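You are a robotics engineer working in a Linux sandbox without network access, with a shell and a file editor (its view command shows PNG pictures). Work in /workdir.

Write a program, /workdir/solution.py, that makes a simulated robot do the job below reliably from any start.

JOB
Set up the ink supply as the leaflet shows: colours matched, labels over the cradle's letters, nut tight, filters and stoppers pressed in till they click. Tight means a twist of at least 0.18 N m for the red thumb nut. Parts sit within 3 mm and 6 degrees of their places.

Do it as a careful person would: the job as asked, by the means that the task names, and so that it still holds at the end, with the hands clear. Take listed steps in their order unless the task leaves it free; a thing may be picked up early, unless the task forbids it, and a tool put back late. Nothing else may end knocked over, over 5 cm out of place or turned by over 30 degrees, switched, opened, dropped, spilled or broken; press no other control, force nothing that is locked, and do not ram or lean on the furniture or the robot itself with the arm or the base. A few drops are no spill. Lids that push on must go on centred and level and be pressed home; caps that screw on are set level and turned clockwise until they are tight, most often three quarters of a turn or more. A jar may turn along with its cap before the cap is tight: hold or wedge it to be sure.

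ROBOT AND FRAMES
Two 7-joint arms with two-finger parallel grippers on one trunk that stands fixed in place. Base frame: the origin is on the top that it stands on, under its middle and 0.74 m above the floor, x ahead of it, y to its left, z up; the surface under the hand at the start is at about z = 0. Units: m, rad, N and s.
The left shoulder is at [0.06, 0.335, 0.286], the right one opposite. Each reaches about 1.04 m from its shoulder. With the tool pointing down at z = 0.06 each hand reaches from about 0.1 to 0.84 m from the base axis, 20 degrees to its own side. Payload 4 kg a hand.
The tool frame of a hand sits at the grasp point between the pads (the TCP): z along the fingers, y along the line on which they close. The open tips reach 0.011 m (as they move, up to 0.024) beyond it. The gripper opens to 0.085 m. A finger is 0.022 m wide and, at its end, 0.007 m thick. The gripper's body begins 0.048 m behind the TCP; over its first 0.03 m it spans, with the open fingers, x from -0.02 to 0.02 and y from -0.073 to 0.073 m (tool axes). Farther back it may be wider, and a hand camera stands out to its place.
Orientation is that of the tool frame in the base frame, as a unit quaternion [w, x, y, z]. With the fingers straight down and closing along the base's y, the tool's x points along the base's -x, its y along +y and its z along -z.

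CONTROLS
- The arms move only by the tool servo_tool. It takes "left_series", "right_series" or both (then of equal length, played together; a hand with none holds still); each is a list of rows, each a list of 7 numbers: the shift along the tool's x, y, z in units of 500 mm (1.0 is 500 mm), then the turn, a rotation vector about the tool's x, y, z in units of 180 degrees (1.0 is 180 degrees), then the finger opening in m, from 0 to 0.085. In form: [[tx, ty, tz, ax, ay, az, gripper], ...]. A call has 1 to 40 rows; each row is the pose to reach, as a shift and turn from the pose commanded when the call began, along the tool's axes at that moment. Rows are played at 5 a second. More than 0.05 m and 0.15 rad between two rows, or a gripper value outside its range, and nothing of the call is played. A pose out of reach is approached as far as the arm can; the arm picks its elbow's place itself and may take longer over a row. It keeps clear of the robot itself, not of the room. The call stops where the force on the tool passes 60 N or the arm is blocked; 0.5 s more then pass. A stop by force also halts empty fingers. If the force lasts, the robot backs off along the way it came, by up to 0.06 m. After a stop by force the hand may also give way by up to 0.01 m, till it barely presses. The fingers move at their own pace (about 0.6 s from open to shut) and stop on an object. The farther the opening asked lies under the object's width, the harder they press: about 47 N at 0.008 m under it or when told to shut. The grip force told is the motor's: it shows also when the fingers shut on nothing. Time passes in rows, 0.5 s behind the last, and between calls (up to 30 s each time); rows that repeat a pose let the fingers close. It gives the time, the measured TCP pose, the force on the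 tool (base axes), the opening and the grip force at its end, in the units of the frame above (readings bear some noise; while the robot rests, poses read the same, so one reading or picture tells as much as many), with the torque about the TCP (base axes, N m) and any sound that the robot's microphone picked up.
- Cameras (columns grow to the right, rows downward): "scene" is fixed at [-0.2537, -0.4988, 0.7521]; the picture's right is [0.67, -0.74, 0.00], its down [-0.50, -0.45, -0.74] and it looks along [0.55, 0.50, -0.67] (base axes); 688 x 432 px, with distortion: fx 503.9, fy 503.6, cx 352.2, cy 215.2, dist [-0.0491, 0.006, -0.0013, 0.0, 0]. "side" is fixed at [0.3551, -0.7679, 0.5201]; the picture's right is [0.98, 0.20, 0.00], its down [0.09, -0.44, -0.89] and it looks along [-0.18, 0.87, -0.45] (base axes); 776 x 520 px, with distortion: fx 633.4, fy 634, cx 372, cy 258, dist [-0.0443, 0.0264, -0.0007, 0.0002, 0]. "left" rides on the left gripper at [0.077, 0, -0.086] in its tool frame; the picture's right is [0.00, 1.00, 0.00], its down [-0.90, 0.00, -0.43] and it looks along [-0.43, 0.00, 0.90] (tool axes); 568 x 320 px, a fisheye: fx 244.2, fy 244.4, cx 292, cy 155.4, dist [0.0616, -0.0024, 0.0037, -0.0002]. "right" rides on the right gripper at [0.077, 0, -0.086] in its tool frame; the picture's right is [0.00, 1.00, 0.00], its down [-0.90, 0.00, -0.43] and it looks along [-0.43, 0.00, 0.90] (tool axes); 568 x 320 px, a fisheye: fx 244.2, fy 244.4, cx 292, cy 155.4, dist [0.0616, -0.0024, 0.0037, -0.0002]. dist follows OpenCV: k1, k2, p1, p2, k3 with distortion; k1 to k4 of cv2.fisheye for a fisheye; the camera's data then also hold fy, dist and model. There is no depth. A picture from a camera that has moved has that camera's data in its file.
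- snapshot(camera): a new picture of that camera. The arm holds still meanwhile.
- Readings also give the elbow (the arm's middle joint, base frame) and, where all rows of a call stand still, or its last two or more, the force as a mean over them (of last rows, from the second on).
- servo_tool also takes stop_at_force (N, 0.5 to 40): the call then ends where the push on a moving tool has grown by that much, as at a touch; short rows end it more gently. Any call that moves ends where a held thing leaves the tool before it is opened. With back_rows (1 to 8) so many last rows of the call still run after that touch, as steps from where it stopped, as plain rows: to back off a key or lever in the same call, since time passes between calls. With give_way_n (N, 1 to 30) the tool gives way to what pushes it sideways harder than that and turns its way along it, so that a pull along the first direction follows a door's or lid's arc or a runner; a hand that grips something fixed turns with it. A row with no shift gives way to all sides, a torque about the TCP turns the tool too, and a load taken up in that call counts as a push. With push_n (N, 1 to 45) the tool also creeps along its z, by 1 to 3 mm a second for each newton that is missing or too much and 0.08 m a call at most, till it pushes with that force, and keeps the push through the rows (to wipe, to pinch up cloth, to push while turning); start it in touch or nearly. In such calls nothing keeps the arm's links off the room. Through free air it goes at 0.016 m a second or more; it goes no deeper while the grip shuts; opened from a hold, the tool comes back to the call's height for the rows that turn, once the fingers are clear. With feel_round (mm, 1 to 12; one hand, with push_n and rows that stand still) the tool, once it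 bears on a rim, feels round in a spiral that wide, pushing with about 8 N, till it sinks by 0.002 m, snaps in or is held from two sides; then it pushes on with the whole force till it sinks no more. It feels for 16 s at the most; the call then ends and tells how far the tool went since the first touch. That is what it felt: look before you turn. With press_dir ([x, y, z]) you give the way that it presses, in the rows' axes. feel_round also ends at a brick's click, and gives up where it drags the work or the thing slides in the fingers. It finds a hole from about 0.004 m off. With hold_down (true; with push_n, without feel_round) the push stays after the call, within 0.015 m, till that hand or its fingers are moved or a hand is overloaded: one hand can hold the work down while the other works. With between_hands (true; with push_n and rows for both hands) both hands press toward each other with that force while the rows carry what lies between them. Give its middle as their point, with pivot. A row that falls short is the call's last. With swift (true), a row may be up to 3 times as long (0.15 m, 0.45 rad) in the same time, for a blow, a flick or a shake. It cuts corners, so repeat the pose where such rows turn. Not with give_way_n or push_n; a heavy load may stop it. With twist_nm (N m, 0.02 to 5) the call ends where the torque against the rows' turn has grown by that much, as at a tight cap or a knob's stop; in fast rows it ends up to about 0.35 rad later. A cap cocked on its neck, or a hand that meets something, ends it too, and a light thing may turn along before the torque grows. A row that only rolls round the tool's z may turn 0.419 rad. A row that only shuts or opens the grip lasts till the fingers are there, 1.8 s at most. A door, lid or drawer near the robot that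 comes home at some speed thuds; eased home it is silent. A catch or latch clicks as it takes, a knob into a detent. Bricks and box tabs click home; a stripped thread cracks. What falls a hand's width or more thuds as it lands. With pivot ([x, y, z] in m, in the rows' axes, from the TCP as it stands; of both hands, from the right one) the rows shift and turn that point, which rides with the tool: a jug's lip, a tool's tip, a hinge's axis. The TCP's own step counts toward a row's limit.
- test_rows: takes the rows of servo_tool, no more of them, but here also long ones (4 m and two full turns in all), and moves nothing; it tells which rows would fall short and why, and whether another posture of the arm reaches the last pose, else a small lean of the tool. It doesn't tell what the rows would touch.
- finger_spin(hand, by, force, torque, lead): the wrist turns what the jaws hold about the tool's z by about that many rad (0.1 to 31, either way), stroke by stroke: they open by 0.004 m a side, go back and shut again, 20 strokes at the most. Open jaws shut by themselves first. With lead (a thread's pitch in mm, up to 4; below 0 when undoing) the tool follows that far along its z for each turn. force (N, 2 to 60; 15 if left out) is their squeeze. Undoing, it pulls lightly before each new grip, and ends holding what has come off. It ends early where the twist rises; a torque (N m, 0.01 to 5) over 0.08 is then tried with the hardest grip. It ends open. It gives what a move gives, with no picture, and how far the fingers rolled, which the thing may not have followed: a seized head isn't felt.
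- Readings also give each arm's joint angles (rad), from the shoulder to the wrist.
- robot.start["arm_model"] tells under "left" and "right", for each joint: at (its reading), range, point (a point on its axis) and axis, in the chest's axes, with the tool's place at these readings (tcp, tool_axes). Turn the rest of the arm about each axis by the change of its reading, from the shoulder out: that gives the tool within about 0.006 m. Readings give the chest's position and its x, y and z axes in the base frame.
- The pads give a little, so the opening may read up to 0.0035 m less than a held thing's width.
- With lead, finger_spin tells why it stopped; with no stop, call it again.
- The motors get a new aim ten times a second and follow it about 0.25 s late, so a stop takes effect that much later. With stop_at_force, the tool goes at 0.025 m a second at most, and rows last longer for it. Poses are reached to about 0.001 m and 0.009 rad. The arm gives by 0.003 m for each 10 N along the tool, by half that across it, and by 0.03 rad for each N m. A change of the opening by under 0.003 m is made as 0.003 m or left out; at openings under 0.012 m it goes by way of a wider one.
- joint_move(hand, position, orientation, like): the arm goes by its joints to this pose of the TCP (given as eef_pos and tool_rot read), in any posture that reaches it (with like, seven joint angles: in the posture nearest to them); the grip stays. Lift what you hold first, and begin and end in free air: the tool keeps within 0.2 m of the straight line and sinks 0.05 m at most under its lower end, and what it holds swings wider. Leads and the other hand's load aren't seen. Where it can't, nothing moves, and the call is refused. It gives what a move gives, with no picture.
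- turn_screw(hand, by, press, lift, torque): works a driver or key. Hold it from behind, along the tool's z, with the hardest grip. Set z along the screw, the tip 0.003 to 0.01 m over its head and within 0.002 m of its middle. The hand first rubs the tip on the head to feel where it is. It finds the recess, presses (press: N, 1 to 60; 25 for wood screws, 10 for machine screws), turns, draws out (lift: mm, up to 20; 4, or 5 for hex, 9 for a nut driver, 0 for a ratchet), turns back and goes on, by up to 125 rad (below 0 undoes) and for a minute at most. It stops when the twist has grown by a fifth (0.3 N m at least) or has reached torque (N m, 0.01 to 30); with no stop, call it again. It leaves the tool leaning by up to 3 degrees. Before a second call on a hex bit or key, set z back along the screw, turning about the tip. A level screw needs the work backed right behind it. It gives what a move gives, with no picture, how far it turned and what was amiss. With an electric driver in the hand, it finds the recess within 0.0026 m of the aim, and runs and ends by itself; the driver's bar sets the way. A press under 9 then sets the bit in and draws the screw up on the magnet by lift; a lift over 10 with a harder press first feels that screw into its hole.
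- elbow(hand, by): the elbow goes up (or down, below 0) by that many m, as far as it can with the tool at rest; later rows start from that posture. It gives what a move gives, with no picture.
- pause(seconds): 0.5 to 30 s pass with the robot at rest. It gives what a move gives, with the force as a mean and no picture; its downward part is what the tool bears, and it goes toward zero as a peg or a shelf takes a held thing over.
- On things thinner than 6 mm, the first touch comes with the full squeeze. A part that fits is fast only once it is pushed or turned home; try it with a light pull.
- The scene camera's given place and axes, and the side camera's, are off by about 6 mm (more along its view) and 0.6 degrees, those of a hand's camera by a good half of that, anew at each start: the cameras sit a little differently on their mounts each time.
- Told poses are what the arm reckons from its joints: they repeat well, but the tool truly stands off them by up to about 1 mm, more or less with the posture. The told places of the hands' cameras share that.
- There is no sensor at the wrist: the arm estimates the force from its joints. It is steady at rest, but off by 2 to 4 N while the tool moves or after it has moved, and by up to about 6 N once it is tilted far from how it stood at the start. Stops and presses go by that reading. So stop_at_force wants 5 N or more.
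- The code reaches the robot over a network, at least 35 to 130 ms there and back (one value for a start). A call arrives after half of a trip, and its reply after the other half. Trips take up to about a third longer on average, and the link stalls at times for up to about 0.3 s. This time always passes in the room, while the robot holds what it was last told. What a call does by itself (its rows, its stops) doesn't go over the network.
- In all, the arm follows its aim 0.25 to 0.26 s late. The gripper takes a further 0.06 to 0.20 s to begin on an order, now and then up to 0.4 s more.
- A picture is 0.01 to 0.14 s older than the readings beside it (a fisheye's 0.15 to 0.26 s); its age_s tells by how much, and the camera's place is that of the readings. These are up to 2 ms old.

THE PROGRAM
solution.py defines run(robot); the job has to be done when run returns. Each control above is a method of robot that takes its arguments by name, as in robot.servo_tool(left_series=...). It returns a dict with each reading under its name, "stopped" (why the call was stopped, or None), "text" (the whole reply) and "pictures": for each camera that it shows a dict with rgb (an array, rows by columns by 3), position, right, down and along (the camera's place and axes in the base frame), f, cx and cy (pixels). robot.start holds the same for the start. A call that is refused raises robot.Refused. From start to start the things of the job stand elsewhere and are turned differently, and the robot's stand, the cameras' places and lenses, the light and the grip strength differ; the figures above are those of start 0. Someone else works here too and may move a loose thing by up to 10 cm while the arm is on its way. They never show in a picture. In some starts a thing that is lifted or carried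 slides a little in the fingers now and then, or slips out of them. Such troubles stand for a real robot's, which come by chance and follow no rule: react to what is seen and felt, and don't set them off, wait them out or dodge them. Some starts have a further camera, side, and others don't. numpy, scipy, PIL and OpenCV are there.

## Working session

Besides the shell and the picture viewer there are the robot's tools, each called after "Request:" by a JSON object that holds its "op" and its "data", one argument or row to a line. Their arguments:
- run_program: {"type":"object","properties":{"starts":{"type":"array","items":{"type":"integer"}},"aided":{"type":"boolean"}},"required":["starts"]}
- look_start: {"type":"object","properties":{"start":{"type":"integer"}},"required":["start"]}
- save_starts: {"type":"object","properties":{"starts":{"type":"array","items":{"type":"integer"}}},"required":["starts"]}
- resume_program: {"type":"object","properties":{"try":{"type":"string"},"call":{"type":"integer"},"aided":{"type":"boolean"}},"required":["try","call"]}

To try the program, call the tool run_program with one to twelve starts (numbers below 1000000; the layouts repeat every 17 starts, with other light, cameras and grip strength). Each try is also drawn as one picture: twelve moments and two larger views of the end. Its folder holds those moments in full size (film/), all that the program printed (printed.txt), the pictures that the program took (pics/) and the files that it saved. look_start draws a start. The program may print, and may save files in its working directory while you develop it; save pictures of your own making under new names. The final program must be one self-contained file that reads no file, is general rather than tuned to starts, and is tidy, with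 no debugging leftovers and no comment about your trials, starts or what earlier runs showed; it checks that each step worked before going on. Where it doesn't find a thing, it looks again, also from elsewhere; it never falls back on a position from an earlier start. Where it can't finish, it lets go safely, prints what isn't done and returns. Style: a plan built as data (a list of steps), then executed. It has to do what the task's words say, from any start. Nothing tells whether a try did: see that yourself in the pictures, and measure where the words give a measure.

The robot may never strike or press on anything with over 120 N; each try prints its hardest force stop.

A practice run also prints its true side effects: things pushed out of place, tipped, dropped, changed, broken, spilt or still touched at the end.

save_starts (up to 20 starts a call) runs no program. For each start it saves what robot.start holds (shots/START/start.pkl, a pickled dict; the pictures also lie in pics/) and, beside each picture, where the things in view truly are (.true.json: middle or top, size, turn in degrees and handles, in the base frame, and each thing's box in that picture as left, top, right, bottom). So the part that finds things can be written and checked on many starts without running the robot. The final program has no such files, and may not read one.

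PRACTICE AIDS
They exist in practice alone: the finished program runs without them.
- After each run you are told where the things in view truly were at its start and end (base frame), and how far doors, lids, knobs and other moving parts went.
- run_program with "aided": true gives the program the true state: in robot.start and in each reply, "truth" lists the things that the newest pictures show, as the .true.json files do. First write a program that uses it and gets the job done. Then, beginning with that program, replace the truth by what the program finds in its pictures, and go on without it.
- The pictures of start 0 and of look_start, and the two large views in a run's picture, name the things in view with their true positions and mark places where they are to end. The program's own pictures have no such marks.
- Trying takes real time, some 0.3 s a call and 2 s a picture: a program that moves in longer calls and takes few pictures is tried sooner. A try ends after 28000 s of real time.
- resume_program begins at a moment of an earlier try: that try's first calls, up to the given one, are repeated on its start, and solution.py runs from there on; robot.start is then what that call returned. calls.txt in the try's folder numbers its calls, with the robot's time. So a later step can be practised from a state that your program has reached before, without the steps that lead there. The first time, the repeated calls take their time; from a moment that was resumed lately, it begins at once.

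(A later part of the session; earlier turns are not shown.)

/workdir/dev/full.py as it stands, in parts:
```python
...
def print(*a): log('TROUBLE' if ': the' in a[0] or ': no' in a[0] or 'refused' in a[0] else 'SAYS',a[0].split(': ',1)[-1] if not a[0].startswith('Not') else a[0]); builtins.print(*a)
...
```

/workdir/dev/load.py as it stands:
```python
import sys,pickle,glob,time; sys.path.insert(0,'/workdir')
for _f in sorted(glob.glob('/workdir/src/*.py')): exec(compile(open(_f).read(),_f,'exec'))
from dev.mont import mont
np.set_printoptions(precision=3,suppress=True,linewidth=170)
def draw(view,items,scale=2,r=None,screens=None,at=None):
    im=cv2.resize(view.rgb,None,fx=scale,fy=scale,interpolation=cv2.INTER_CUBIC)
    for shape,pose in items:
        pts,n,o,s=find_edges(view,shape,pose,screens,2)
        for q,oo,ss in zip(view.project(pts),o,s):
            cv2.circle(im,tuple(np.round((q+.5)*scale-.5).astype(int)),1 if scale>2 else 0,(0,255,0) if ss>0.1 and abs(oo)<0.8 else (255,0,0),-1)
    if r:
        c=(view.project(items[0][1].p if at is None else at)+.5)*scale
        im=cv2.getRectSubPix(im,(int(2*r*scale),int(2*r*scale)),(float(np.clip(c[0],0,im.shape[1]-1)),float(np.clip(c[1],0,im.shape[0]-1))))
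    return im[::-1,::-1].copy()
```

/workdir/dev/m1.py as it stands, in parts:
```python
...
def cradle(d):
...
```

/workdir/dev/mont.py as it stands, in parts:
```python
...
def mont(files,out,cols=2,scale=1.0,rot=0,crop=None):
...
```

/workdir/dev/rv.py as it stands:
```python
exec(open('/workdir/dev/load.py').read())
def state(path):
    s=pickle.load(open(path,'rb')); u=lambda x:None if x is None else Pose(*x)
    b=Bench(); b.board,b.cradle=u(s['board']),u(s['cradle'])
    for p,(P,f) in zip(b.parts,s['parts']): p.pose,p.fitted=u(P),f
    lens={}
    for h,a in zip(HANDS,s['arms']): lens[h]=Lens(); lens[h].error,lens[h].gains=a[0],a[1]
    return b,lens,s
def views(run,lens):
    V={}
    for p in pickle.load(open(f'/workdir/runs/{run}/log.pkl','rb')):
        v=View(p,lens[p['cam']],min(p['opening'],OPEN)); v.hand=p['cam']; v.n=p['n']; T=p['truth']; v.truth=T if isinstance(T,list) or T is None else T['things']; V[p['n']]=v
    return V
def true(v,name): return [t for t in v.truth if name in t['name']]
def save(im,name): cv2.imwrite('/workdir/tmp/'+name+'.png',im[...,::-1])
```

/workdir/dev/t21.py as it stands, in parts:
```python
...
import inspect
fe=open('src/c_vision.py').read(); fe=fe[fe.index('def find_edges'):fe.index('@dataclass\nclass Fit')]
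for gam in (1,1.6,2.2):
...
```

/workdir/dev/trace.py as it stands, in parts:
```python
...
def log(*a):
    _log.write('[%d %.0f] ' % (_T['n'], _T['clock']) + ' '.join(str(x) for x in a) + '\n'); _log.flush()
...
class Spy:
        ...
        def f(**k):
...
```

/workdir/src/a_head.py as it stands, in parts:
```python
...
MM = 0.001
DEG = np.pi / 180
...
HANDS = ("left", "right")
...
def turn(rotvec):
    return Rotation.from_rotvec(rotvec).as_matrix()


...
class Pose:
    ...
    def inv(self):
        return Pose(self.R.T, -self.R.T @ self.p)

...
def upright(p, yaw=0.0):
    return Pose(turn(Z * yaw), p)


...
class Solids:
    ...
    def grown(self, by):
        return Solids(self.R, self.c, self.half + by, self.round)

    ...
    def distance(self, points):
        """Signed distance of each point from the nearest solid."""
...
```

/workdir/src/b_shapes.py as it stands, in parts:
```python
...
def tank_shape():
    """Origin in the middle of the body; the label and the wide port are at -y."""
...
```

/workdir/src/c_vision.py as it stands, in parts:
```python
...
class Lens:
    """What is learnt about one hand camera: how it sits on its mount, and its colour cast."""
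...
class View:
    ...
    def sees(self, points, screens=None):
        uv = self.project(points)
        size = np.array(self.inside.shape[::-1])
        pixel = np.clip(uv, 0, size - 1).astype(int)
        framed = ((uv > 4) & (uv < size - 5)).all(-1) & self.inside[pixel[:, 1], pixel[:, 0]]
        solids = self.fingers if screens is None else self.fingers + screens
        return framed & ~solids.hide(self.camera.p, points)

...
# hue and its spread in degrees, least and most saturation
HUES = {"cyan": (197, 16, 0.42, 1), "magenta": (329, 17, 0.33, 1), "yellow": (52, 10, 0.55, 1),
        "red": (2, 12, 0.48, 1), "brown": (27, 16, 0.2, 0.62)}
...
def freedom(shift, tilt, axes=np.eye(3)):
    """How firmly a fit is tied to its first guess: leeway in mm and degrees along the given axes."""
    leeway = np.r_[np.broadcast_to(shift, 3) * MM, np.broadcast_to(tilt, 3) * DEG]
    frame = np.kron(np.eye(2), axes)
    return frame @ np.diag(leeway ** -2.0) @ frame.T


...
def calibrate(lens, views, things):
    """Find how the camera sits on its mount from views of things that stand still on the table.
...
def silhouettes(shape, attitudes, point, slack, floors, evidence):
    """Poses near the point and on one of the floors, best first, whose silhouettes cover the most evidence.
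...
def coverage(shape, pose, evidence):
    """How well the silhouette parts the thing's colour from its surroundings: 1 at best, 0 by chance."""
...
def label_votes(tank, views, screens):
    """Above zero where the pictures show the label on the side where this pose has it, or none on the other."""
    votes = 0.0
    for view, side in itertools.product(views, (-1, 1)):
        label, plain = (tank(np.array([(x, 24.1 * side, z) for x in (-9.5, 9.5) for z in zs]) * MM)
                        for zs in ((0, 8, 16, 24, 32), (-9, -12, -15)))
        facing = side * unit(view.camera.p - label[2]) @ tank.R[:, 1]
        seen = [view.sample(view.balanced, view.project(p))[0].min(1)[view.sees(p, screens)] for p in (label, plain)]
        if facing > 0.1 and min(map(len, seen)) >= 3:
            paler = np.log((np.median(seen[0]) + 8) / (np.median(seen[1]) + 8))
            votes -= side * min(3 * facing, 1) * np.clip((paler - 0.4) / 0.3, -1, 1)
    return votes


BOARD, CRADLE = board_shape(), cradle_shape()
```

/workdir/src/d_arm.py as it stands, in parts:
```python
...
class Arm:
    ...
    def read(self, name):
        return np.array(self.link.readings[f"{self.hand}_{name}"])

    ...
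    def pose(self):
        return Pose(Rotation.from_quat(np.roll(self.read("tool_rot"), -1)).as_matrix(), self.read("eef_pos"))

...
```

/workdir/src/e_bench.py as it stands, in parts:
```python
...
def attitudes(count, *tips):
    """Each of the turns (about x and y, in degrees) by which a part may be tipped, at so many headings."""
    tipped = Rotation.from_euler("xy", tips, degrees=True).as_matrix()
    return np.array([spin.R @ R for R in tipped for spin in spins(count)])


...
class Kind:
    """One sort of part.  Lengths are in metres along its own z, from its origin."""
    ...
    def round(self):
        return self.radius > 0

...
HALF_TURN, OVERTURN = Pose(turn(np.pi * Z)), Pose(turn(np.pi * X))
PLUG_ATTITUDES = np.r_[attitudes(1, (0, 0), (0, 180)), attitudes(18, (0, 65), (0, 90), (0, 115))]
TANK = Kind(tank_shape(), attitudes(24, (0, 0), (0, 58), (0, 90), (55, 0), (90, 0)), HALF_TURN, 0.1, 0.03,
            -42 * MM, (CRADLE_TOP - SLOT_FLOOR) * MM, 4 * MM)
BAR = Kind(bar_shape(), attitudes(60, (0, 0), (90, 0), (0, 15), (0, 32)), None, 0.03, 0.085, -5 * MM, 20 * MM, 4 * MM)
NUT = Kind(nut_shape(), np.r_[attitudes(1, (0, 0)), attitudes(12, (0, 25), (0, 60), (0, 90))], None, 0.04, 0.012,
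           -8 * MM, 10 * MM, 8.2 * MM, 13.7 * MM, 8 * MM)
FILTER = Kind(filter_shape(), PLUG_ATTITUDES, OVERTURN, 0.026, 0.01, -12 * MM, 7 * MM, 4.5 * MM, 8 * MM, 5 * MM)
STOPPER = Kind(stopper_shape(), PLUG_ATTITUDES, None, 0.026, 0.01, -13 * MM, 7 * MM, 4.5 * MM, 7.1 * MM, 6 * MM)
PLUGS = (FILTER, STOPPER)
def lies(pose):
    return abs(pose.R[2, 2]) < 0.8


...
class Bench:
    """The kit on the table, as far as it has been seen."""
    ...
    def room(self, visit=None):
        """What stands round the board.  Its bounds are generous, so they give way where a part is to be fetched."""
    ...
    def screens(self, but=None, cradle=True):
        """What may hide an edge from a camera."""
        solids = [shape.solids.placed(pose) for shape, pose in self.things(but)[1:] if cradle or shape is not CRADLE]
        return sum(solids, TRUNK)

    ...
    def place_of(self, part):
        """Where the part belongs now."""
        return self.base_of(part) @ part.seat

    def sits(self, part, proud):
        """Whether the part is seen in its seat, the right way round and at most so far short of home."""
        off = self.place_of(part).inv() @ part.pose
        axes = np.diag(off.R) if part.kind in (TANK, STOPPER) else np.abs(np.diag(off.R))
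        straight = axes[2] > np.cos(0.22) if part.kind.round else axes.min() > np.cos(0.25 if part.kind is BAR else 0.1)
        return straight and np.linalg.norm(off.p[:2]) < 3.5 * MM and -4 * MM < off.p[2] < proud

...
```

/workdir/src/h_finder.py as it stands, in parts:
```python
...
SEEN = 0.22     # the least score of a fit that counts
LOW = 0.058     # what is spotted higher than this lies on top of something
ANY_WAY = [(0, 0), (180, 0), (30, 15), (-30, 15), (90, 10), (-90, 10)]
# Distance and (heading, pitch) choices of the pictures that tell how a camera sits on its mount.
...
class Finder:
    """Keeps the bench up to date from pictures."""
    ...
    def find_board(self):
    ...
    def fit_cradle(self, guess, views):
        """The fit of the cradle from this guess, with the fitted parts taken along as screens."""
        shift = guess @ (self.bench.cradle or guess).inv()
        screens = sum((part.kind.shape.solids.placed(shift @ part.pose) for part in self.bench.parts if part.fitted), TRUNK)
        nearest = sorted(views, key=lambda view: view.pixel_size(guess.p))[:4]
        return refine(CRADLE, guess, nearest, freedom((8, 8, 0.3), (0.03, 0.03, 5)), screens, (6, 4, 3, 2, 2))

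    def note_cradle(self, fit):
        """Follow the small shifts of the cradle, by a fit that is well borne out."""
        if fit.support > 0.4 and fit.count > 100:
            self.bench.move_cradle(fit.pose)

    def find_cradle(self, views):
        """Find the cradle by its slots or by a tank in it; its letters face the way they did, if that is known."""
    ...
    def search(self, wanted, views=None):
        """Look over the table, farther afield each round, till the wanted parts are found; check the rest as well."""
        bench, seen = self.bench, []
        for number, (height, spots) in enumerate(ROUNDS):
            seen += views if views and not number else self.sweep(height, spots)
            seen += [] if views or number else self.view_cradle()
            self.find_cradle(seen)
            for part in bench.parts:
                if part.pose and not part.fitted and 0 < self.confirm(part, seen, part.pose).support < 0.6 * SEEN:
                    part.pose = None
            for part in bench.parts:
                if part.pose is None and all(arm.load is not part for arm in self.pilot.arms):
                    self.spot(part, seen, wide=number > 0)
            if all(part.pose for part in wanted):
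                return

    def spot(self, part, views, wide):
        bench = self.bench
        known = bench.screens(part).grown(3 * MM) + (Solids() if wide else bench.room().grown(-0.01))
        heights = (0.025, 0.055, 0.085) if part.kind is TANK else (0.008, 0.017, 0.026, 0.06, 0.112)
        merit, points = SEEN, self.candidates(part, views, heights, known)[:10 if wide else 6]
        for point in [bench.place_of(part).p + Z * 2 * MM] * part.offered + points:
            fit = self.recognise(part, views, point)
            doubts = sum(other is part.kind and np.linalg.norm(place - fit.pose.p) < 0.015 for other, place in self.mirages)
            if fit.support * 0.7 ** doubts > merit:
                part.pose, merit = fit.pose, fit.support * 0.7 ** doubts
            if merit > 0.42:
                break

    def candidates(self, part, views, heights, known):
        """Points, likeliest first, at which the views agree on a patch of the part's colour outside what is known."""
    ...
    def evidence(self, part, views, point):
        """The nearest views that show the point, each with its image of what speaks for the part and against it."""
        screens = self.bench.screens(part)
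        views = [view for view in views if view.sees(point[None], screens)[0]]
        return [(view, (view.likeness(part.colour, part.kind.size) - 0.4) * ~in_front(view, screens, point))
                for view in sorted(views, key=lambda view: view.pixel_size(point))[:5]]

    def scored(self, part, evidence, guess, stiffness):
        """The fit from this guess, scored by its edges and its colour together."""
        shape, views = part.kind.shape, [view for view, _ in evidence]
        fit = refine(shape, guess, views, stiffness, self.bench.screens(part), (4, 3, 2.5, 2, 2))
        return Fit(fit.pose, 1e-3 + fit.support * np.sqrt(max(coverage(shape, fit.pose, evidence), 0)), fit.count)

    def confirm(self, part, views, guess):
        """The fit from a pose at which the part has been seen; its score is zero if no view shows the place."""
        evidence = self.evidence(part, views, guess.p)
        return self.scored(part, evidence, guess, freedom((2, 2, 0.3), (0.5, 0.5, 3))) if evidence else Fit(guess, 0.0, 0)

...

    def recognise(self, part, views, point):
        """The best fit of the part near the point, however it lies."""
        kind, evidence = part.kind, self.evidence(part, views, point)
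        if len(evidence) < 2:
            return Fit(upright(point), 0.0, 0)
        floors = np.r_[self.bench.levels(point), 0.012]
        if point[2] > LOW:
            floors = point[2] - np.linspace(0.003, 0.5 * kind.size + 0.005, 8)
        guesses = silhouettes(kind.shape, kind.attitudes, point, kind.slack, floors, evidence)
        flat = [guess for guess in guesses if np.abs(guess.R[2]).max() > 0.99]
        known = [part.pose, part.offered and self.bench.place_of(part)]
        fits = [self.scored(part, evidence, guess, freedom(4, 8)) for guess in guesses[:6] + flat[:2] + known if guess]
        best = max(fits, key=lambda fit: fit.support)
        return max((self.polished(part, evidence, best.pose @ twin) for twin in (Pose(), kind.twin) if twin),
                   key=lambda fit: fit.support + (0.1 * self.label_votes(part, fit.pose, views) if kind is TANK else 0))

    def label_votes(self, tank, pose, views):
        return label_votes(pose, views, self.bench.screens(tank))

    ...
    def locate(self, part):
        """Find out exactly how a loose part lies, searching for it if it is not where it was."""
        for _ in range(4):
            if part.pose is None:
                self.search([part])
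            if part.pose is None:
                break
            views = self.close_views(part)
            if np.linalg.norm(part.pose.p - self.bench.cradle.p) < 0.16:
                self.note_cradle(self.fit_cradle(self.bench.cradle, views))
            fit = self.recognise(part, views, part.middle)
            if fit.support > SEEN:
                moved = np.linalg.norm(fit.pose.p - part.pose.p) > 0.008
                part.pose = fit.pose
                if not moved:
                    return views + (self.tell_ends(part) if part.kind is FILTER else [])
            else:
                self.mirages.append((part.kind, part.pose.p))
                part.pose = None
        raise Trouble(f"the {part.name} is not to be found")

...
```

```bash
cd /workdir && python3 - <<'E'
from dev.sub import sub
sub('h_finder.py','''        screens = self.bench.screens(part)
        views = [view for view in views if view.sees(point[None], screens)[0]]
''','''        screens, around = self.bench.screens(part), point + 0.4 * part.kind.slack * np.array([X, -X, Y, -Y, Z, 0 * Z])
        views = [view for view in views if view.sees(around, screens).sum() >= 3]
''','''        merit, points = SEEN, self.candidates(part, views, heights, known)[:10 if wide else 6]
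        for point in [bench.place_of(part).p + Z * 2 * MM] * part.offered + points:
''','''        merit, seat = SEEN, [bench.place_of(part).p] if part.offered else []
        for point in seat + self.candidates(part, views, heights, known)[:10 if wide else 6]:
''')
sub('c_vision.py','(-9, -12, -15)','(-7, -8, -11, -14)')
E
cat > dev/t28.py <<'E'
exec(open('/workdir/dev/rv.py').read())
class P0: arms=[]
for s,n in ((34,224),(35,229),(38,234),(41,238),(43,225),(44,272)):
    b,lens,_=state(f'runs/027_start{s}/s_p4.pkl'); V=views(f'027_start{s}',lens); F=Finder(P0,b)
    ns=[k for k in V if k<=n][-3:]; vs=[V[k] for k in ns]
    F.note_cradle(F.fit_cradle(b.cradle,vs))
    print(s,ns,['%.1f'%F.label_votes(t,t.pose,vs) for t in b.parts[:4]],['%.1f'%F.label_votes(t,t.pose@HALF_TURN,vs) for t in b.parts[:4]],end=' ')
    bar=b.parts[4]; f=F.confirm(bar,vs,bar.pose); ev=F.evidence(bar,vs,bar.pose.p); print('bar %.2f cov %.2f n %d'%(f.support,coverage(BAR.shape,f.pose,ev),f.count),end=' ')
    vs=[V[k] for k in [k for k in V if k>n][:2]]; f=F.recognise(bar,vs,bar.middle); bar.pose=f.pose; print('close %.2f'%f.support,b.sits(bar,3*MM),(b.place_of(bar).inv()@f.pose).p*1000)
E
python3 dev/t28.py; grep -E "cyan tank|search" runs/027_start42/log.txt | grep -v "^\[[0-9 ]*\]   " | cut -c1-150; grep -E "snap" runs/027_start42/log.txt | awk -F'[][ ]' '$2>80 && $2<320 {printf "%s ", $2}'; grep -E "search" runs/027_start{36,39,40}/log.txt | head; grep -E "TROUBLE|FITTED|plan" runs/027_start{38,44}/log.txt | cut -c16-150
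```

```text
34 [217, 221, 224] ['1.9', '1.9', '1.9', '1.9'] ['-1.9', '-1.9', '-1.9', '-1.9'] bar 0.68 cov 0.67 n 354 close 0.60 True [-0.733 -0.891  0.145]
35 [223, 226, 229] ['1.9', '1.8', '1.9', '1.9'] ['-1.8', '-1.9', '-1.9', '-1.9'] bar 0.66 cov 0.69 n 354 close 0.64 True [ 0.074  0.331 -0.979]
38 [228, 231, 234] ['1.8', '1.9', '2.0', '2.0'] ['-1.8', '-1.9', '-2.0', '-2.0'] bar 0.62 cov 0.68 n 347 close 0.58 True [-0.265 -0.294 -0.465]
41 [226, 232, 238] ['2.0', '1.9', '2.0', '1.7'] ['-2.0', '-1.9', '-2.0', '-1.7'] bar 0.57 cov 0.69 n 318 close 0.56 True [ 1.633 -0.16  -1.106]
43 [219, 222, 225] ['2.0', '2.0', '2.0', '2.0'] ['-2.0', '-2.0', '-2.0', '-2.0'] bar 0.60 cov 0.70 n 343 close 0.45 True [-0.439  0.701 -0.215]
44 [266, 269, 272] ['1.9', '1.9', '1.8', '1.0'] ['-1.9', '-1.9', '-1.8', '-1.0'] bar 0.49 cov 0.65 n 350 close 0.53 False [-0.149 -0.12   3.001]
[60 173] search 95s: [('black tan', [306, 27, 52]), ('cyan tank', [422, 202, 33]), ('yellow ta', [491, 41, 52]), ('magenta t', [338, 158, 52]), ('clam
[193 535] search 279s: [('cyan tank', None), ('yellow ta', [491, 41, 52]), ('magenta t', [338, 158, 52]), ('clamp bar', [478, -353, 22]), ('thumb nut'
[193 535] TROUBLE the cyan tank is not to be found
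[276 728] search 76s: [('cyan tank', [415, 200, 41]), ('clamp bar', [478, -353, 22]), ('thumb nut', [500, -118, 17]), ('filter of', [365, -382, 18]), 
[308 826] search 98s: [('cyan tank', [413, 188, 53]), ('clamp bar', [478, -353, 22]), ('thumb nut', [500, -118, 17]), ('filter of', [365, -382, 18]), 
[421 1153] search 369s: [('cyan tank', None), ('clamp bar', [478, -353, 22]), ('thumb nut', [500, -118, 17]), ('filter of', [365, -382, 18]), ('filter
    self.search([part])
    if _T['lost']>=2 or _T['searches']>9: raise Cut('too many searches')
<run_path>.Cut: too many searches
86 88 90 93 95 101 103 105 107 109 112 115 118 120 123 125 128 134 136 138 144 146 149 152 155 157 163 166 169 175 178 181 183 185 187 193 197 199 203 211 214 224 226 230 238 240 251 253 256 262 264 266 268 270 273 276 279 281 283 286 288 290 293 295 297 303 306 308 311 313 317 319 runs/027_start36/log.txt:    self.search(bench.parts, [view for view in views if any(view.lens is arm.lens for arm in pilot.crew)])
runs/027_start36/log.txt:  File "solution.py", line 1680, in search
runs/027_start39/log.txt:    self.search(bench.parts, [view for view in views if any(view.lens is arm.lens for arm in pilot.crew)])
runs/027_start39/log.txt:  File "solution.py", line 1680, in search
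runs/027_start40/log.txt:    self.search(bench.parts, [view for view in views if any(view.lens is arm.lens for arm in pilot.crew)])
runs/027_start40/log.txt:  File "solution.py", line 1680, in search
8/log.txt:[75 208] plan 0s black tank right cost 0.2 final 1 lean 0 w 30.0+12 goal [159.99 107.98  63.  ] z[0. 0. 1.] yaw 141.2
8/log.txt:[98 267] FITTED black tank
8/log.txt:[107 287] plan 0s cyan tank left cost 1.0 final 1 lean 15 w 30.0+12 goal [273.63  17.74  63.  ] z[0. 0. 1.] yaw 141.1
8/log.txt:[127 327] FITTED cyan tank
8/log.txt:[131 332] plan 0s yellow tank right cost 1.5 final 1 lean 0 w 48.0+12 goal [186.84  85.35  63.  ] z[0. 0. 1.] yaw 141.0
8/log.txt:[159 387] FITTED yellow tank
8/log.txt:[165 396] plan 0s magenta tank right cost 0.5 final 1 lean 0 w 48.0+12 goal [243.19  41.59  63.  ] z[0. 0. 1.] yaw 141.1
8/log.txt:[167 399] TROUBLE the magenta tank is no longer where it was
8/log.txt:[175 410] plan 0s magenta tank right cost 1.1 final 1 lean 15 w 48.0+12 goal [243.19  41.59  63.  ] z[0. 0. 1.] yaw 141.1
8/log.txt:[192 442] FITTED magenta tank
8/log.txt:[206 470] plan 0s clamp bar right cost 0.6 final 1 lean 0 w 14.0+12 goal [216.69  62.77 111.  ] z[0. 0. 1.] yaw -38.9
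8/log.txt:[225 502] FITTED clamp bar
8/log.txt:[438 1129] TROUBLE the clamp bar is not to be found
8/log.txt:[685 1851] TROUBLE the clamp bar is not to be found
8/log.txt:[938 2636] TROUBLE the clamp bar is not to be found
8/log.txt:    f(s,part); log('FITTED',part.name); part.pose,part.fitted=s.bench.place_of(part),True; dump(s,'p%d'%s.bench.parts.index(p
4/log.txt:[64 207] plan 0s black tank left cost 0.2 final 1 lean 0 w 48.0+12 goal [ 364.58 -221.48   63.  ] z[0. 0. 1.] yaw -90.5
4/log.txt:[85 244] FITTED black tank
4/log.txt:[91 252] plan 0s cyan tank left cost 0.2 final 1 lean 0 w 30.0+12 goal [367.12 -77.26  63.  ] z[0. 0. 1.] yaw -90.6
4/log.txt:[111 292] FITTED cyan tank
4/log.txt:[115 296] plan 0s yellow tank left cost 0.2 final 1 lean 0 w 48.0+12 goal [ 364.68 -184.23   63.  ] z[0. 0. 1.] yaw -90.5
4/log.txt:[122 308] TROUBLE the left hand fell short of its aim (stopped in row 3 (left hand): the held thing left the tool; the comman
4/log.txt:[128 316] plan 0s magenta tank left cost 0.5 final 1 lean 0 w 48.0+12 goal [ 365.29 -115.94   63.  ] z[0. 0. 1.] yaw -90.5
4/log.txt:[150 352] FITTED magenta tank
4/log.txt:[184 449] plan 5s yellow tank right cost 1.5 final 0 lean 68 w 30.0+12 goal [407.57  69.59  51.  ] z[0. 0. 1.] yaw -90.0
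4/log.txt:[206 500] plan 0s yellow tank right cost 0.3 final 1 lean 0 w 48.0+12 goal [ 367.45 -182.73   63.  ] z[0. 0. 1.] yaw -90.4
4/log.txt:[224 533] FITTED yellow tank
4/log.txt:[242 570] plan 0s clamp bar right cost 0.2 final 1 lean 0 w 14.0+12 goal [ 367.47 -148.38  111.  ] z[0. 0. 1.] yaw 89.6
4/log.txt:[263 603] FITTED clamp bar
4/log.txt:[452 1150] TROUBLE the clamp bar is not to be found
4/log.txt:    f(s,part); log('FITTED',part.name); part.pose,part.fitted=s.bench.place_of(part),True; dump(s,'p%d'%s.bench.parts.index(p
```

```bash
cd /workdir && cat > dev/t29.py <<'E'
exec(open('/workdir/dev/rv.py').read())
class P0: arms=[]
b,lens,_=state(f'runs/027_start42/s_p0.pkl'); V=views(f'027_start42',lens); F=Finder(P0,b)
t=b.parts[1]; ims=[]
print([(x['centre'],x['yaw'],x['tilt']) for x in true(V[86],'cyan ink')])
for ns in ((86,88),(251,253),(279,281),(311,313)):
    vs=[V[k] for k in ns]; t.pose=None
    f=F.recognise(t,vs,np.array([.415,.195,.05])); ev=F.evidence(t,vs,f.pose.p)
    print(ns,'%.2f cov %.2f'%(f.support,coverage(TANK.shape,f.pose,ev)),f.pose.p,f.pose.R[:,2],f.pose.R[:,1])
    ims+=[draw(v,[(TANK.shape,f.pose)],2,80) for v in vs]
mont(ims,'/workdir/tmp/a.png',4,1)
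E
python3 dev/t29.py
```

```text
[([0.415, 0.195, 0.053], 169.0, 30)]
(86, 88) 0.19 cov 0.61 [0.407 0.189 0.051] [0.553 0.663 0.505] [-0.662  0.718 -0.217]
(251, 253) 0.38 cov 0.83 [0.412 0.193 0.054] [0.156 0.676 0.72 ] [-0.147 -0.705  0.694]
(279, 281) 0.12 cov 0.54 [0.421 0.19  0.05 ] [-0.44   0.782  0.442] [ 0.86   0.508 -0.041]
(311, 313) 0.17 cov 0.59 [0.412 0.2   0.05 ] [0.041 0.809 0.587] [ 0.03  -0.588  0.809]
```

View /workdir/tmp/a.png

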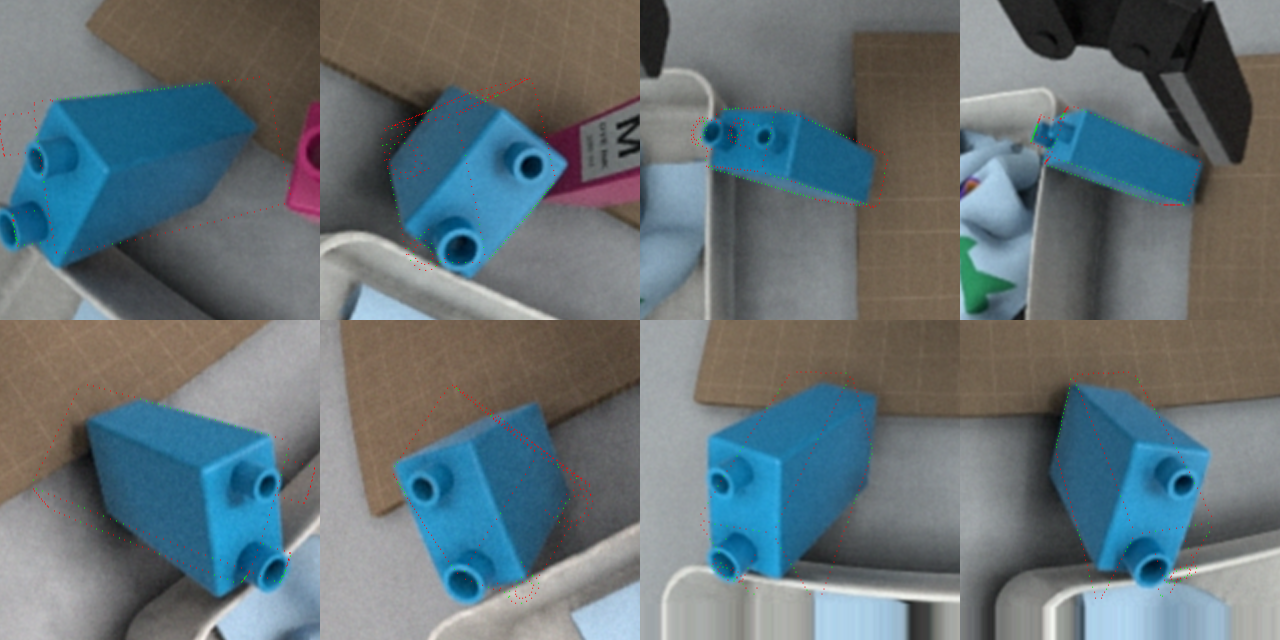

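```bash
cd /workdir && python3 - <<'E'
from dev.sub import sub
sub('h_finder.py','''    def recognise(self, part, views, point):
        """The best fit of the part near the point, however it lies."""''','''    def recognise(self, part, views, point, thorough=False):
        """The best fit of the part near the point, however it lies; `thorough` tries odd leanings as well."""''',
'''        best = max(fits, key=lambda fit: fit.support)
        return max((self.polished''','''        for step in (16 * DEG, 11 * DEG, 6 * DEG) if thorough and max(fit.support for fit in fits) < 0.5 else []:
            nearby = [turn(step * way) @ guess.R for guess in guesses[:4] for way in NUDGES]
            guesses = silhouettes(kind.shape, np.array(nearby), point, kind.slack, floors, evidence)
            fits += [self.scored(part, evidence, guess, freedom(4, 8)) for guess in guesses[:3]]
        best = max(fits, key=lambda fit: fit.support)
        return max((self.polished''','''fit = self.recognise(part, views, part.middle)''','''fit = self.recognise(part, views, part.middle, thorough=True)''',
'''ANY_WAY = ''','''NUDGES = np.array(list(itertools.product((-1, 0, 1), repeat=3)))
ANY_WAY = ''')
sub('e_bench.py','''TANK = Kind(tank_shape(), attitudes(24, (0, 0), (0, 58), (0, 90), (55, 0), (90, 0)), HALF_TURN, 0.1, 0.03,
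''','''TANK_ATTITUDES = attitudes(24, (0, 0), (0, 30), (0, 60), (0, 90), (30, 0), (60, 0), (90, 0))
TANK = Kind(tank_shape(), TANK_ATTITUDES, HALF_TURN, 0.1, 0.03,
''')
sub('dev/t29.py','np.array([.415,.195,.05]))','np.array([.415,.195,.05]),True)')
E
time python3 dev/t29.py
cat > dev/t30.py <<'E'
exec(open('/workdir/dev/rv.py').read())
import re
class P0: arms=[]
def fromlog(run):
    L=open(f'/workdir/runs/{run}/log.txt').read(); lens={h:Lens() for h in HANDS}; nums=lambda s:np.array(s.split(),float)
    for h,a,c in re.findall(r'lens (\w+) \d+ \[(.*?)\] \[(.*?)\]',L): lens[h].error=np.r_[nums(a)*MM,nums(c)*DEG]
    b=Bench(); m=re.search(r'letters: cradle \[(.*?)\].*?yaw (\S+)',L); b.cradle=upright(nums(m[1])*MM,float(m[2])*DEG)
    V=views(run,lens); vs=list(V.values()); b.board=find_board(vs[:2]).pose
    return b,V,vs[2:]
if __name__=='__main__':
  for s in sys.argv[1:]:
    b,V,vs=fromlog(f'027_start{s}'); F=Finder(P0,b); t0=time.time()
    for p in b.parts:
        F.spot(p,vs,False)
        if p.pose is None:
            print(s,'missing',p.name)
            for pt in F.candidates(p,vs,(0.025,0.055,0.085) if p.kind is TANK else (0.008,0.017,0.026),b.screens(p).grown(3*MM))[:4]:
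                f=F.recognise(p,vs,pt); ev=F.evidence(p,vs,pt); print('  ',pt,len(ev),'%.2f'%f.support,f.pose.p,b.room().grown(-0.01).distance([pt]))
    print(s,'%.0fs'%(time.time()-t0),[(p.pose.p*1000).round().astype(int).tolist() for p in b.parts if p.pose])
E
for s in 36 39 40; do python3 dev/t30.py $s & done; wait; nproc
```

```text
[([0.415, 0.195, 0.053], 169.0, 30)]
(86, 88) 0.69 cov 0.95 [0.413 0.193 0.049] [0.099 0.481 0.871] [-0.174 -0.853  0.491]
(251, 253) 0.71 cov 0.92 [0.413 0.193 0.049] [0.095 0.479 0.873] [-0.176 -0.855  0.488]
(279, 281) 0.70 cov 0.94 [0.416 0.194 0.048] [0.097 0.484 0.87 ] [-0.173 -0.852  0.493]
(311, 313) 0.69 cov 0.95 [0.413 0.194 0.049] [0.099 0.485 0.869] [-0.178 -0.85   0.495]
39 missing magenta tank
   [0.241 0.342 0.085] 5 0.15 [0.237 0.319 0.069] [0.107]
   [0.241 0.396 0.025] 5 0.19 [0.239 0.362 0.051] [0.05]
   [ 0.112 -0.165  0.025] 5 0.00 [ 0.085 -0.142  0.054] [0.125]
   [0.562 0.093 0.025] 2 0.04 [0.578 0.072 0.057] [-0.094]
39 53s [[232, 276, 51], [323, 284, 52], [379, 219, 52], [376, -159, 25], [386, 57, 17], [287, -196, 17], [213, 7, 17], [390, 170, 17], [397, -6, 17], [140, -287, 7], [92, -141, 7], [176, -99, 25], [104, -181, 7]]
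40 missing black tank
   [ 0.236 -0.445  0.025] 5 0.14 [ 0.241 -0.421  0.043] [0.162]
   [ 0.506 -0.19   0.025] 5 0.06 [ 0.53  -0.221  0.048] [0.029]
   [ 0.356 -0.271  0.025] 5 0.08 [ 0.346 -0.242  0.024] [0.166]
   [ 0.506 -0.235  0.025] 5 0.06 [ 0.53  -0.221  0.048] [0.029]
40 61s [[430, 109, 52], [409, 27, 50], [339, 90, 51], [474, -333, 28], [457, -127, 18], [366, -296, 17], [395, -393, 17], [495, -173, 17], [475, -440, 24], [232, -457, 16], [226, -418, 16], [209, -486, 7], [230, -371, 16]]
36 missing black tank
   [ 0.338 -0.061  0.025] 5 0.21 [ 0.333 -0.048  0.052] [0.181]
   [ 0.326 -0.022  0.055] 5 0.16 [ 0.335 -0.042  0.051] [0.167]
   [0.317 0.005 0.025] 5 0.12 [ 0.324 -0.027  0.051] [0.14]
   [ 0.239 -0.421  0.025] 5 0.03 [ 0.215 -0.434  0.052] [0.153]
36 missing magenta tank
   [0.284 0.074 0.055] 5 0.16 [0.293 0.043 0.063] [0.071]
   [0.278 0.101 0.025] 5 0.11 [0.275 0.07  0.056] [0.044]
   [0.293 0.011 0.025] 5 0.13 [0.298 0.037 0.051] [0.134]
   [ 0.221 -0.481  0.025] 5 0.01 [ 0.194 -0.494  0.051] [0.173]
36 87s [[392, 109, 31], [474, -70, 51], [482, -454, 24], [450, -188, 18], [294, -302, 17], [460, -274, 17], [372, -461, 17], [400, -519, 25], [231, -425, 16], [276, -598, 10], [240, -580, 5], [212, -490, 7]]
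2
real	0m5.840s
user	0m5.471s
sys	0m0.407s
```

```bash
cd /workdir && cat > dev/t31.py <<'E'
__name__='x'; exec(open('/workdir/dev/t30.py').read())
ims=[]
for s,k,pt,yaw in ((40,0,(.33,.15,.051),78),(36,0,(.341,-.049,.051),40),(39,3,(.24,.341,.051),-120)):
    b,V,vs=fromlog(f'027_start{s}'); F=Finder(P0,b); p=b.parts[k]; P=upright(pt,yaw*DEG)
    ev=F.evidence(p,vs,P.p); f=F.scored(p,ev,P,freedom(4,8)); print(s,'true fit %.2f cov %.2f'%(f.support,coverage(TANK.shape,f.pose,ev)),len(ev))
    for v,e in ev[:3]:
        ims.append(draw(v,[(TANK.shape,f.pose)],2,55)); keep=v.rgb; v.rgb=np.repeat(((e+.4)*255).clip(0,255).astype(np.uint8)[...,None],3,2); ims.append(draw(v,[],2,55,at=P.p)); v.rgb=keep
mont(ims,'/workdir/tmp/a.png',6,1)
E
python3 dev/t31.py
```

```text
Traceback (most recent call last):
  File "/workdir/dev/t31.py", line 1, in <module>
    __name__='x'; exec(open('/workdir/dev/t30.py').read())
                  ~~~~^^^^^^^^^^^^^^^^^^^^^^^^^^^^^^^^^^^^
  File "<string>", line 1, in <module>
  File "<string>", line 1, in <module>
  File "<string>", line 2, in <module>
  File "/workdir/src/e_bench.py", line 52, in <module>
    @dataclass(eq=False)
     ~~~~~~~~~^^^^^^^^^^
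AttributeError: 'NoneType' object has no attribute '__dict__'. Did you mean: '__dir__'?
```

View /workdir/tmp/a.png

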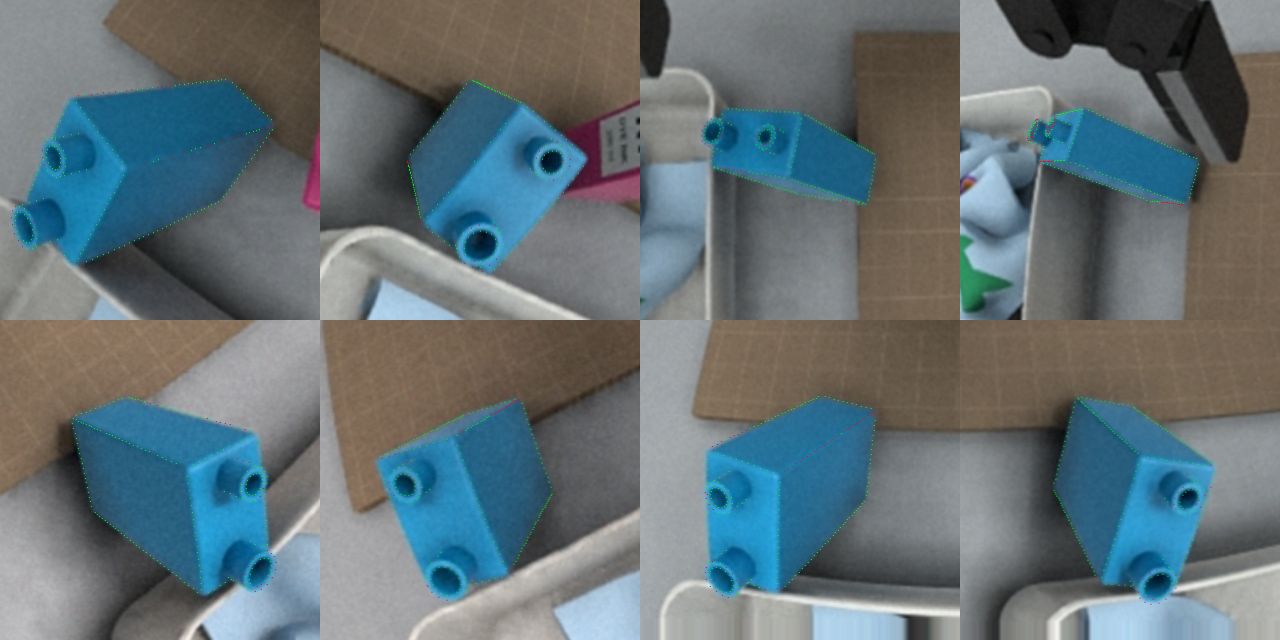

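```bash
cd /workdir && sed -i "s/if __name__=='__main__':/if len(sys.argv)>1:/" dev/t30.py && sed -i "s/__name__='x'; //" dev/t31.py && python3 dev/t31.py
```

```text
40 true fit 0.13 cov 0.10 5
36 true fit 0.18 cov 0.37 5
39 true fit 0.39 cov 0.62 5
```

View /workdir/tmp/a.png

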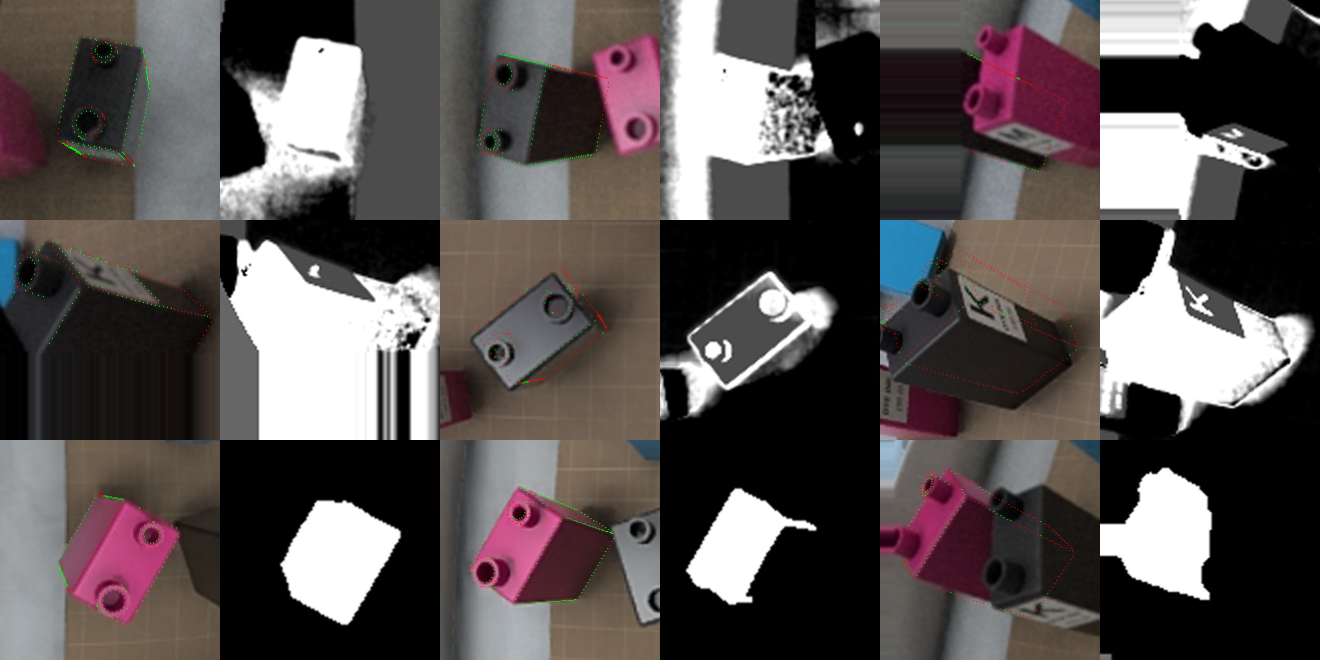

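```bash
cd /workdir && python3 - <<'E'
from dev.sub import sub
sub('c_vision.py','"magenta": (329, 17, 0.33, 1)','"magenta": (332, 20, 0.33, 1)')
sub('h_finder.py','''            for part in bench.parts:
                if part.pose is None and all(arm.load is not part for arm in self.pilot.arms):
                    self.spot(part, seen, wide=number > 0)
            if all(part.pose for part in wanted):
                return

    def spot(self, part, views, wide):
''','''            self.spot_all(seen, wide=number > 0)
            if all(part.pose for part in wanted):
                return

    def spot_all(self, views, wide):
        """Big before small and coloured before black, since what is known no longer misleads; then once more."""
        for parts in ([part for part in self.bench.parts if part.kind in kinds] for kinds in ((TANK,), (BAR, NUT), PLUGS)):
            for again, part in itertools.product((False, True), sorted(parts, key=lambda part: part.colour == "black")):
                if part.pose is None and all(arm.load is not part for arm in self.pilot.arms):
                    self.spot(part, views, wide, again)

    def spot(self, part, views, wide, thorough):
''','''[:10 if wide else 6]:
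            fit = self.recognise(part, views, point)''','''[:3 if thorough else 10 if wide else 6]:
            fit = self.recognise(part, views, point, thorough)''')
E
cat > dev/t30.py <<'E'
exec(open('/workdir/dev/rv.py').read())
import re
class P0: arms=[]
def fromlog(run):
    L=open(f'/workdir/runs/{run}/log.txt').read(); lens={h:Lens() for h in HANDS}; nums=lambda s:np.array(s.split(),float)
    for h,a,c in re.findall(r'lens (\w+) \d+ \[(.*?)\] \[(.*?)\]',L): lens[h].error=np.r_[nums(a)*MM,nums(c)*DEG]
    b=Bench(); m=re.search(r'\[(\d+) \d+\] letters: cradle \[(.*?)\].*?yaw (\S+)',L); b.cradle=upright(nums(m[2])*MM,float(m[3])*DEG)
    V=views(run,lens); vs=[v for k,v in V.items() if k<=int(m[1])]; b.board=find_board(vs[:2]).pose
    return b,V,vs[2:]
def tname(part): return {TANK:part.colour+' ink',BAR:'clamp bar',NUT:'nut',FILTER:'filter',STOPPER:part.colour+' stopper'}[part.kind]
for s in sys.argv[1:]:
    b,V,vs=fromlog(s); F=Finder(P0,b); t0=time.time(); F.spot_all(vs,False); out=[]
    for p in b.parts:
        T=[t['centre'] for v in vs if v.truth for t in true(v,tname(p))]
        out.append('--' if p.pose is None else '%.0f'%min(np.linalg.norm(p.middle-c)*1000 for c in T) if T else '?')
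    print(s,'%.0fs'%(time.time()-t0),' '.join(out),flush=True)
E
export OMP_NUM_THREADS=1; python3 dev/t30.py 027_start{34,35,36,38,39} & python3 dev/t30.py 027_start{40,41,42,43,44}; wait
```

```text
027_start34 20s 2 1 1 1 1 0 0 0 0 0 1 1 1 7
027_start40 41s -- 2 2 3 27 1 1 2 1 93 2 1 2 1
027_start35 26s 1 3 1 2 1 1 2 1 2 5 1 2 1 1
027_start41 23s 2 1 2 1 2 1 2 1 1 2 0 1 0 1
027_start42 21s 3 2 2 2 11 1 1 2 3 2 1 1 4 1
027_start36 75s -- 19 2 -- 9 2 0 1 0 10 0 3 4 2
027_start43 36s 2 1 1 0 2 2 2 3 3 2 3 2 5 3
027_start38 28s 2 2 2 1 3 1 2 1 1 1 1 2 1 1
027_start44 47s 5 3 3 5 17 2 4 15 3 4 2 3 2 2
027_start39 40s -- 1 1 3 2 1 1 1 1 0 1 2 1 1
```

```bash
cd /workdir && cat > dev/t31.py <<'E'
exec(open('/workdir/dev/t30.py').read())
ims=[]
for s,k,pt,yaw in ((40,0,(.33,.15,.051),78),(39,0,(.232,.273,.051),-71),(36,0,(.341,-.049,.051),40),(36,3,(.303,.027,.051),11)):
    b,V,vs=fromlog(f'027_start{s}'); F=Finder(P0,b); p=b.parts[k]; P=upright(pt,yaw*DEG)
    for q in b.parts[1:4]:
        if q is not p: F.spot(q,vs,False,False)
    ev=F.evidence(p,vs,P.p); f=F.scored(p,ev,P,freedom(4,8)); print(s,'true fit %.2f cov %.2f'%(f.support,coverage(TANK.shape,f.pose,ev)),len(ev),[(v.hand,v.n) for v,_ in ev])
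    print(' each',['%.2f'%F.scored(p,[e],P,freedom(4,2)).support for e in ev],[(F.scored(p,[e],P,freedom((4,4,.1),.1)).pose.p-P.p).round(4)[:2]*1000 for e in ev])
    for pt in F.candidates(p,vs,(0.025,0.055,0.085),b.screens(p).grown(3*MM)+b.room().grown(-0.01))[:4]:
        f=F.recognise(p,vs,pt); print('  ',pt,'%.2f'%f.support,f.pose.p)
E
python3 dev/t31.py; grep -h "lens" runs/027_start{36,39,40}/log.txt | head -6 | cut -c1-150
```

```text
40 true fit 0.23 cov 0.25 5 [('right', 13), ('right', 16), ('left', 61), ('left', 48), ('right', 30)]
 each ['0.39', '0.30', '0.22', '0.25', '0.16'] [array([-0.3, -1. ]), array([-0.3,  0.7]), array([1.1, 1.5]), array([1.3, 1.4]), array([1.3, 0. ])]
   [0.329 0.149 0.085] 0.09 [0.36  0.154 0.086]
   [ 0.233 -0.445  0.025] 0.14 [ 0.241 -0.421  0.043]
   [ 0.356 -0.274  0.025] 0.10 [ 0.348 -0.246  0.024]
   [ 0.461 -0.352  0.025] 0.05 [ 0.481 -0.321  0.024]
39 true fit 0.44 cov 0.61 5 [('left', 17), ('right', 37), ('left', 57), ('right', 47), ('left', 65)]
 each ['0.21', '0.54', '0.59', '0.58', '0.64'] [array([-1. ,  0.8]), array([0.7, 2.1]), array([-0.4,  2.3]), array([0.7, 2.1]), array([-0.2,  2.4])]
   [0.232 0.273 0.025] 0.18 [0.234 0.271 0.059]
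   [0.388 0.18  0.025] 0.12 [0.394 0.205 0.04 ]
   [ 0.145 -0.267  0.025] 0.06 [ 0.124 -0.296  0.042]
   [0.331 0.414 0.025] 0.11 [0.298 0.427 0.04 ]
36 true fit 0.18 cov 0.37 5 [('left', 50), ('right', 15), ('right', 32), ('right', 40), ('right', 13)]
 each ['0.37', '0.17', '0.15', '0.08', '0.68'] [array([0.3, 1.6]), array([-2.3,  2.4]), array([-0.8, -0.5]), array([0.8, 1.6]), array([2.3, 1.5])]
   [ 0.335 -0.055  0.025] 0.21 [ 0.333 -0.048  0.052]
   [ 0.317 -0.007  0.025] 0.12 [ 0.334 -0.038  0.051]
   [ 0.236 -0.424  0.025] 0.03 [ 0.217 -0.433  0.051]
   [ 0.47  -0.448  0.025] 0.09 [ 0.483 -0.417  0.028]
36 true fit 0.22 cov 0.35 5 [('right', 13), ('right', 15), ('right', 32), ('right', 40), ('left', 60)]
 each ['0.80', '0.21', '0.00', '0.07', '0.28'] [array([-0.5,  0.6]), array([-4.1,  2.6]), array([-1.6, -3. ]), array([-2.1,  4.5]), array([-0.8,  2.5])]
   [0.287 0.062 0.055] 0.16 [0.298 0.028 0.051]
   [0.29  0.011 0.025] 0.12 [0.298 0.037 0.051]
   [0.278 0.092 0.025] 0.11 [0.279 0.064 0.05 ]
   [ 0.218 -0.484  0.025] 0.00 [ 0.188 -0.482  0.059]
[40 114] lens right 4 [-1.65  1.   -2.1 ] [-0.13  0.4  -2.16] cradle [ 363.   -247.26    9.  ] z[0. 0. 1.] yaw 92.1
[60 166] lens left 4 [-0.35 -2.86 -1.62] [-0.14  0.24  0.09] cradle [ 365.03 -250.28    9.  ] z[0. 0. 1.] yaw 89.9
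    self.search(bench.parts, [view for view in views if any(view.lens is arm.lens for arm in pilot.crew)])
[47 126] lens right 4 [ 1.04 -0.4   0.73] [0.09 0.36 0.58] cradle [245.82  99.45   9.  ] z[0. 0. 1.] yaw -1.1
[65 162] lens left 4 [ 0.43  2.86 -5.53] [0.02 0.05 0.26] cradle [244.61  99.69   9.  ] z[0. 0. 1.] yaw -1.2
    self.search(bench.parts, [view for view in views if any(view.lens is arm.lens for arm in pilot.crew)])
```

```bash
cd /workdir && cat > dev/t32.py <<'E'
exec(open('/workdir/dev/t30.py').read())
b,V,vs=fromlog('027_start36'); print([(v.hand[0],v.n) for v in V.values()])
R=[v for v in V.values() if v.hand=='right']; lens=R[0].lens; lens.error=np.zeros(6)
for v in V.values(): v.lens.error=np.zeros(6)
F=Finder(P0,b); b.cradle=None; sw=[v for v in vs if v.n<30]; F.find_cradle(sw); print('found',b.cradle.p,b.cradle.yaw/DEG,b.board.p,b.board.yaw/DEG)
tv=[v for v in R if 30<=v.n<=40]
for vv in (tv,tv+[v for v in sw if v.hand=='right']):
    lens.error=np.zeros(6)
    things=[(CRADLE,b.cradle,b.screens(cradle=False)),(BOARD,b.board,b.screens())]
    r=calibrate(lens,vv,things); print(lens.error[:3]*1000,lens.error[3:]/DEG,[(p.p,p.yaw/DEG) for p in r])
lens.error=np.zeros(6)
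mont([draw(v,[(CRADLE,upright((.365,-.25,.009),np.pi/2)),(BOARD,upright((.365,-.25,0)))],1.15) for v in tv],'/workdir/tmp/a.png',2,1)
E
python3 dev/t32.py
```

```text
[('l', 5), ('r', 10), ('r', 13), ('r', 15), ('r', 17), ('r', 20), ('r', 22), ('r', 24), ('r', 26), ('r', 29), ('r', 32), ('r', 36), ('r', 40), ('l', 47), ('l', 50), ('l', 55), ('l', 60)]
found [ 0.363 -0.245  0.009] 89.68815525748295 [ 0.362 -0.249 -0.   ] 1.8619536672380435
[ 1.258  0.179 -2.549] [-0.137 -0.313 -0.739] [(array([ 0.363, -0.246,  0.009]), np.float64(90.53836563781074)), (array([ 0.363, -0.247, -0.   ]), np.float64(0.6372826075431643))]
[-3.443  1.06  -1.51 ] [-0.041 -0.054 -0.382] [(array([ 0.363, -0.249,  0.009]), np.float64(90.08799244767746)), (array([ 0.363, -0.249, -0.   ]), np.float64(0.07908564503684211))]
```

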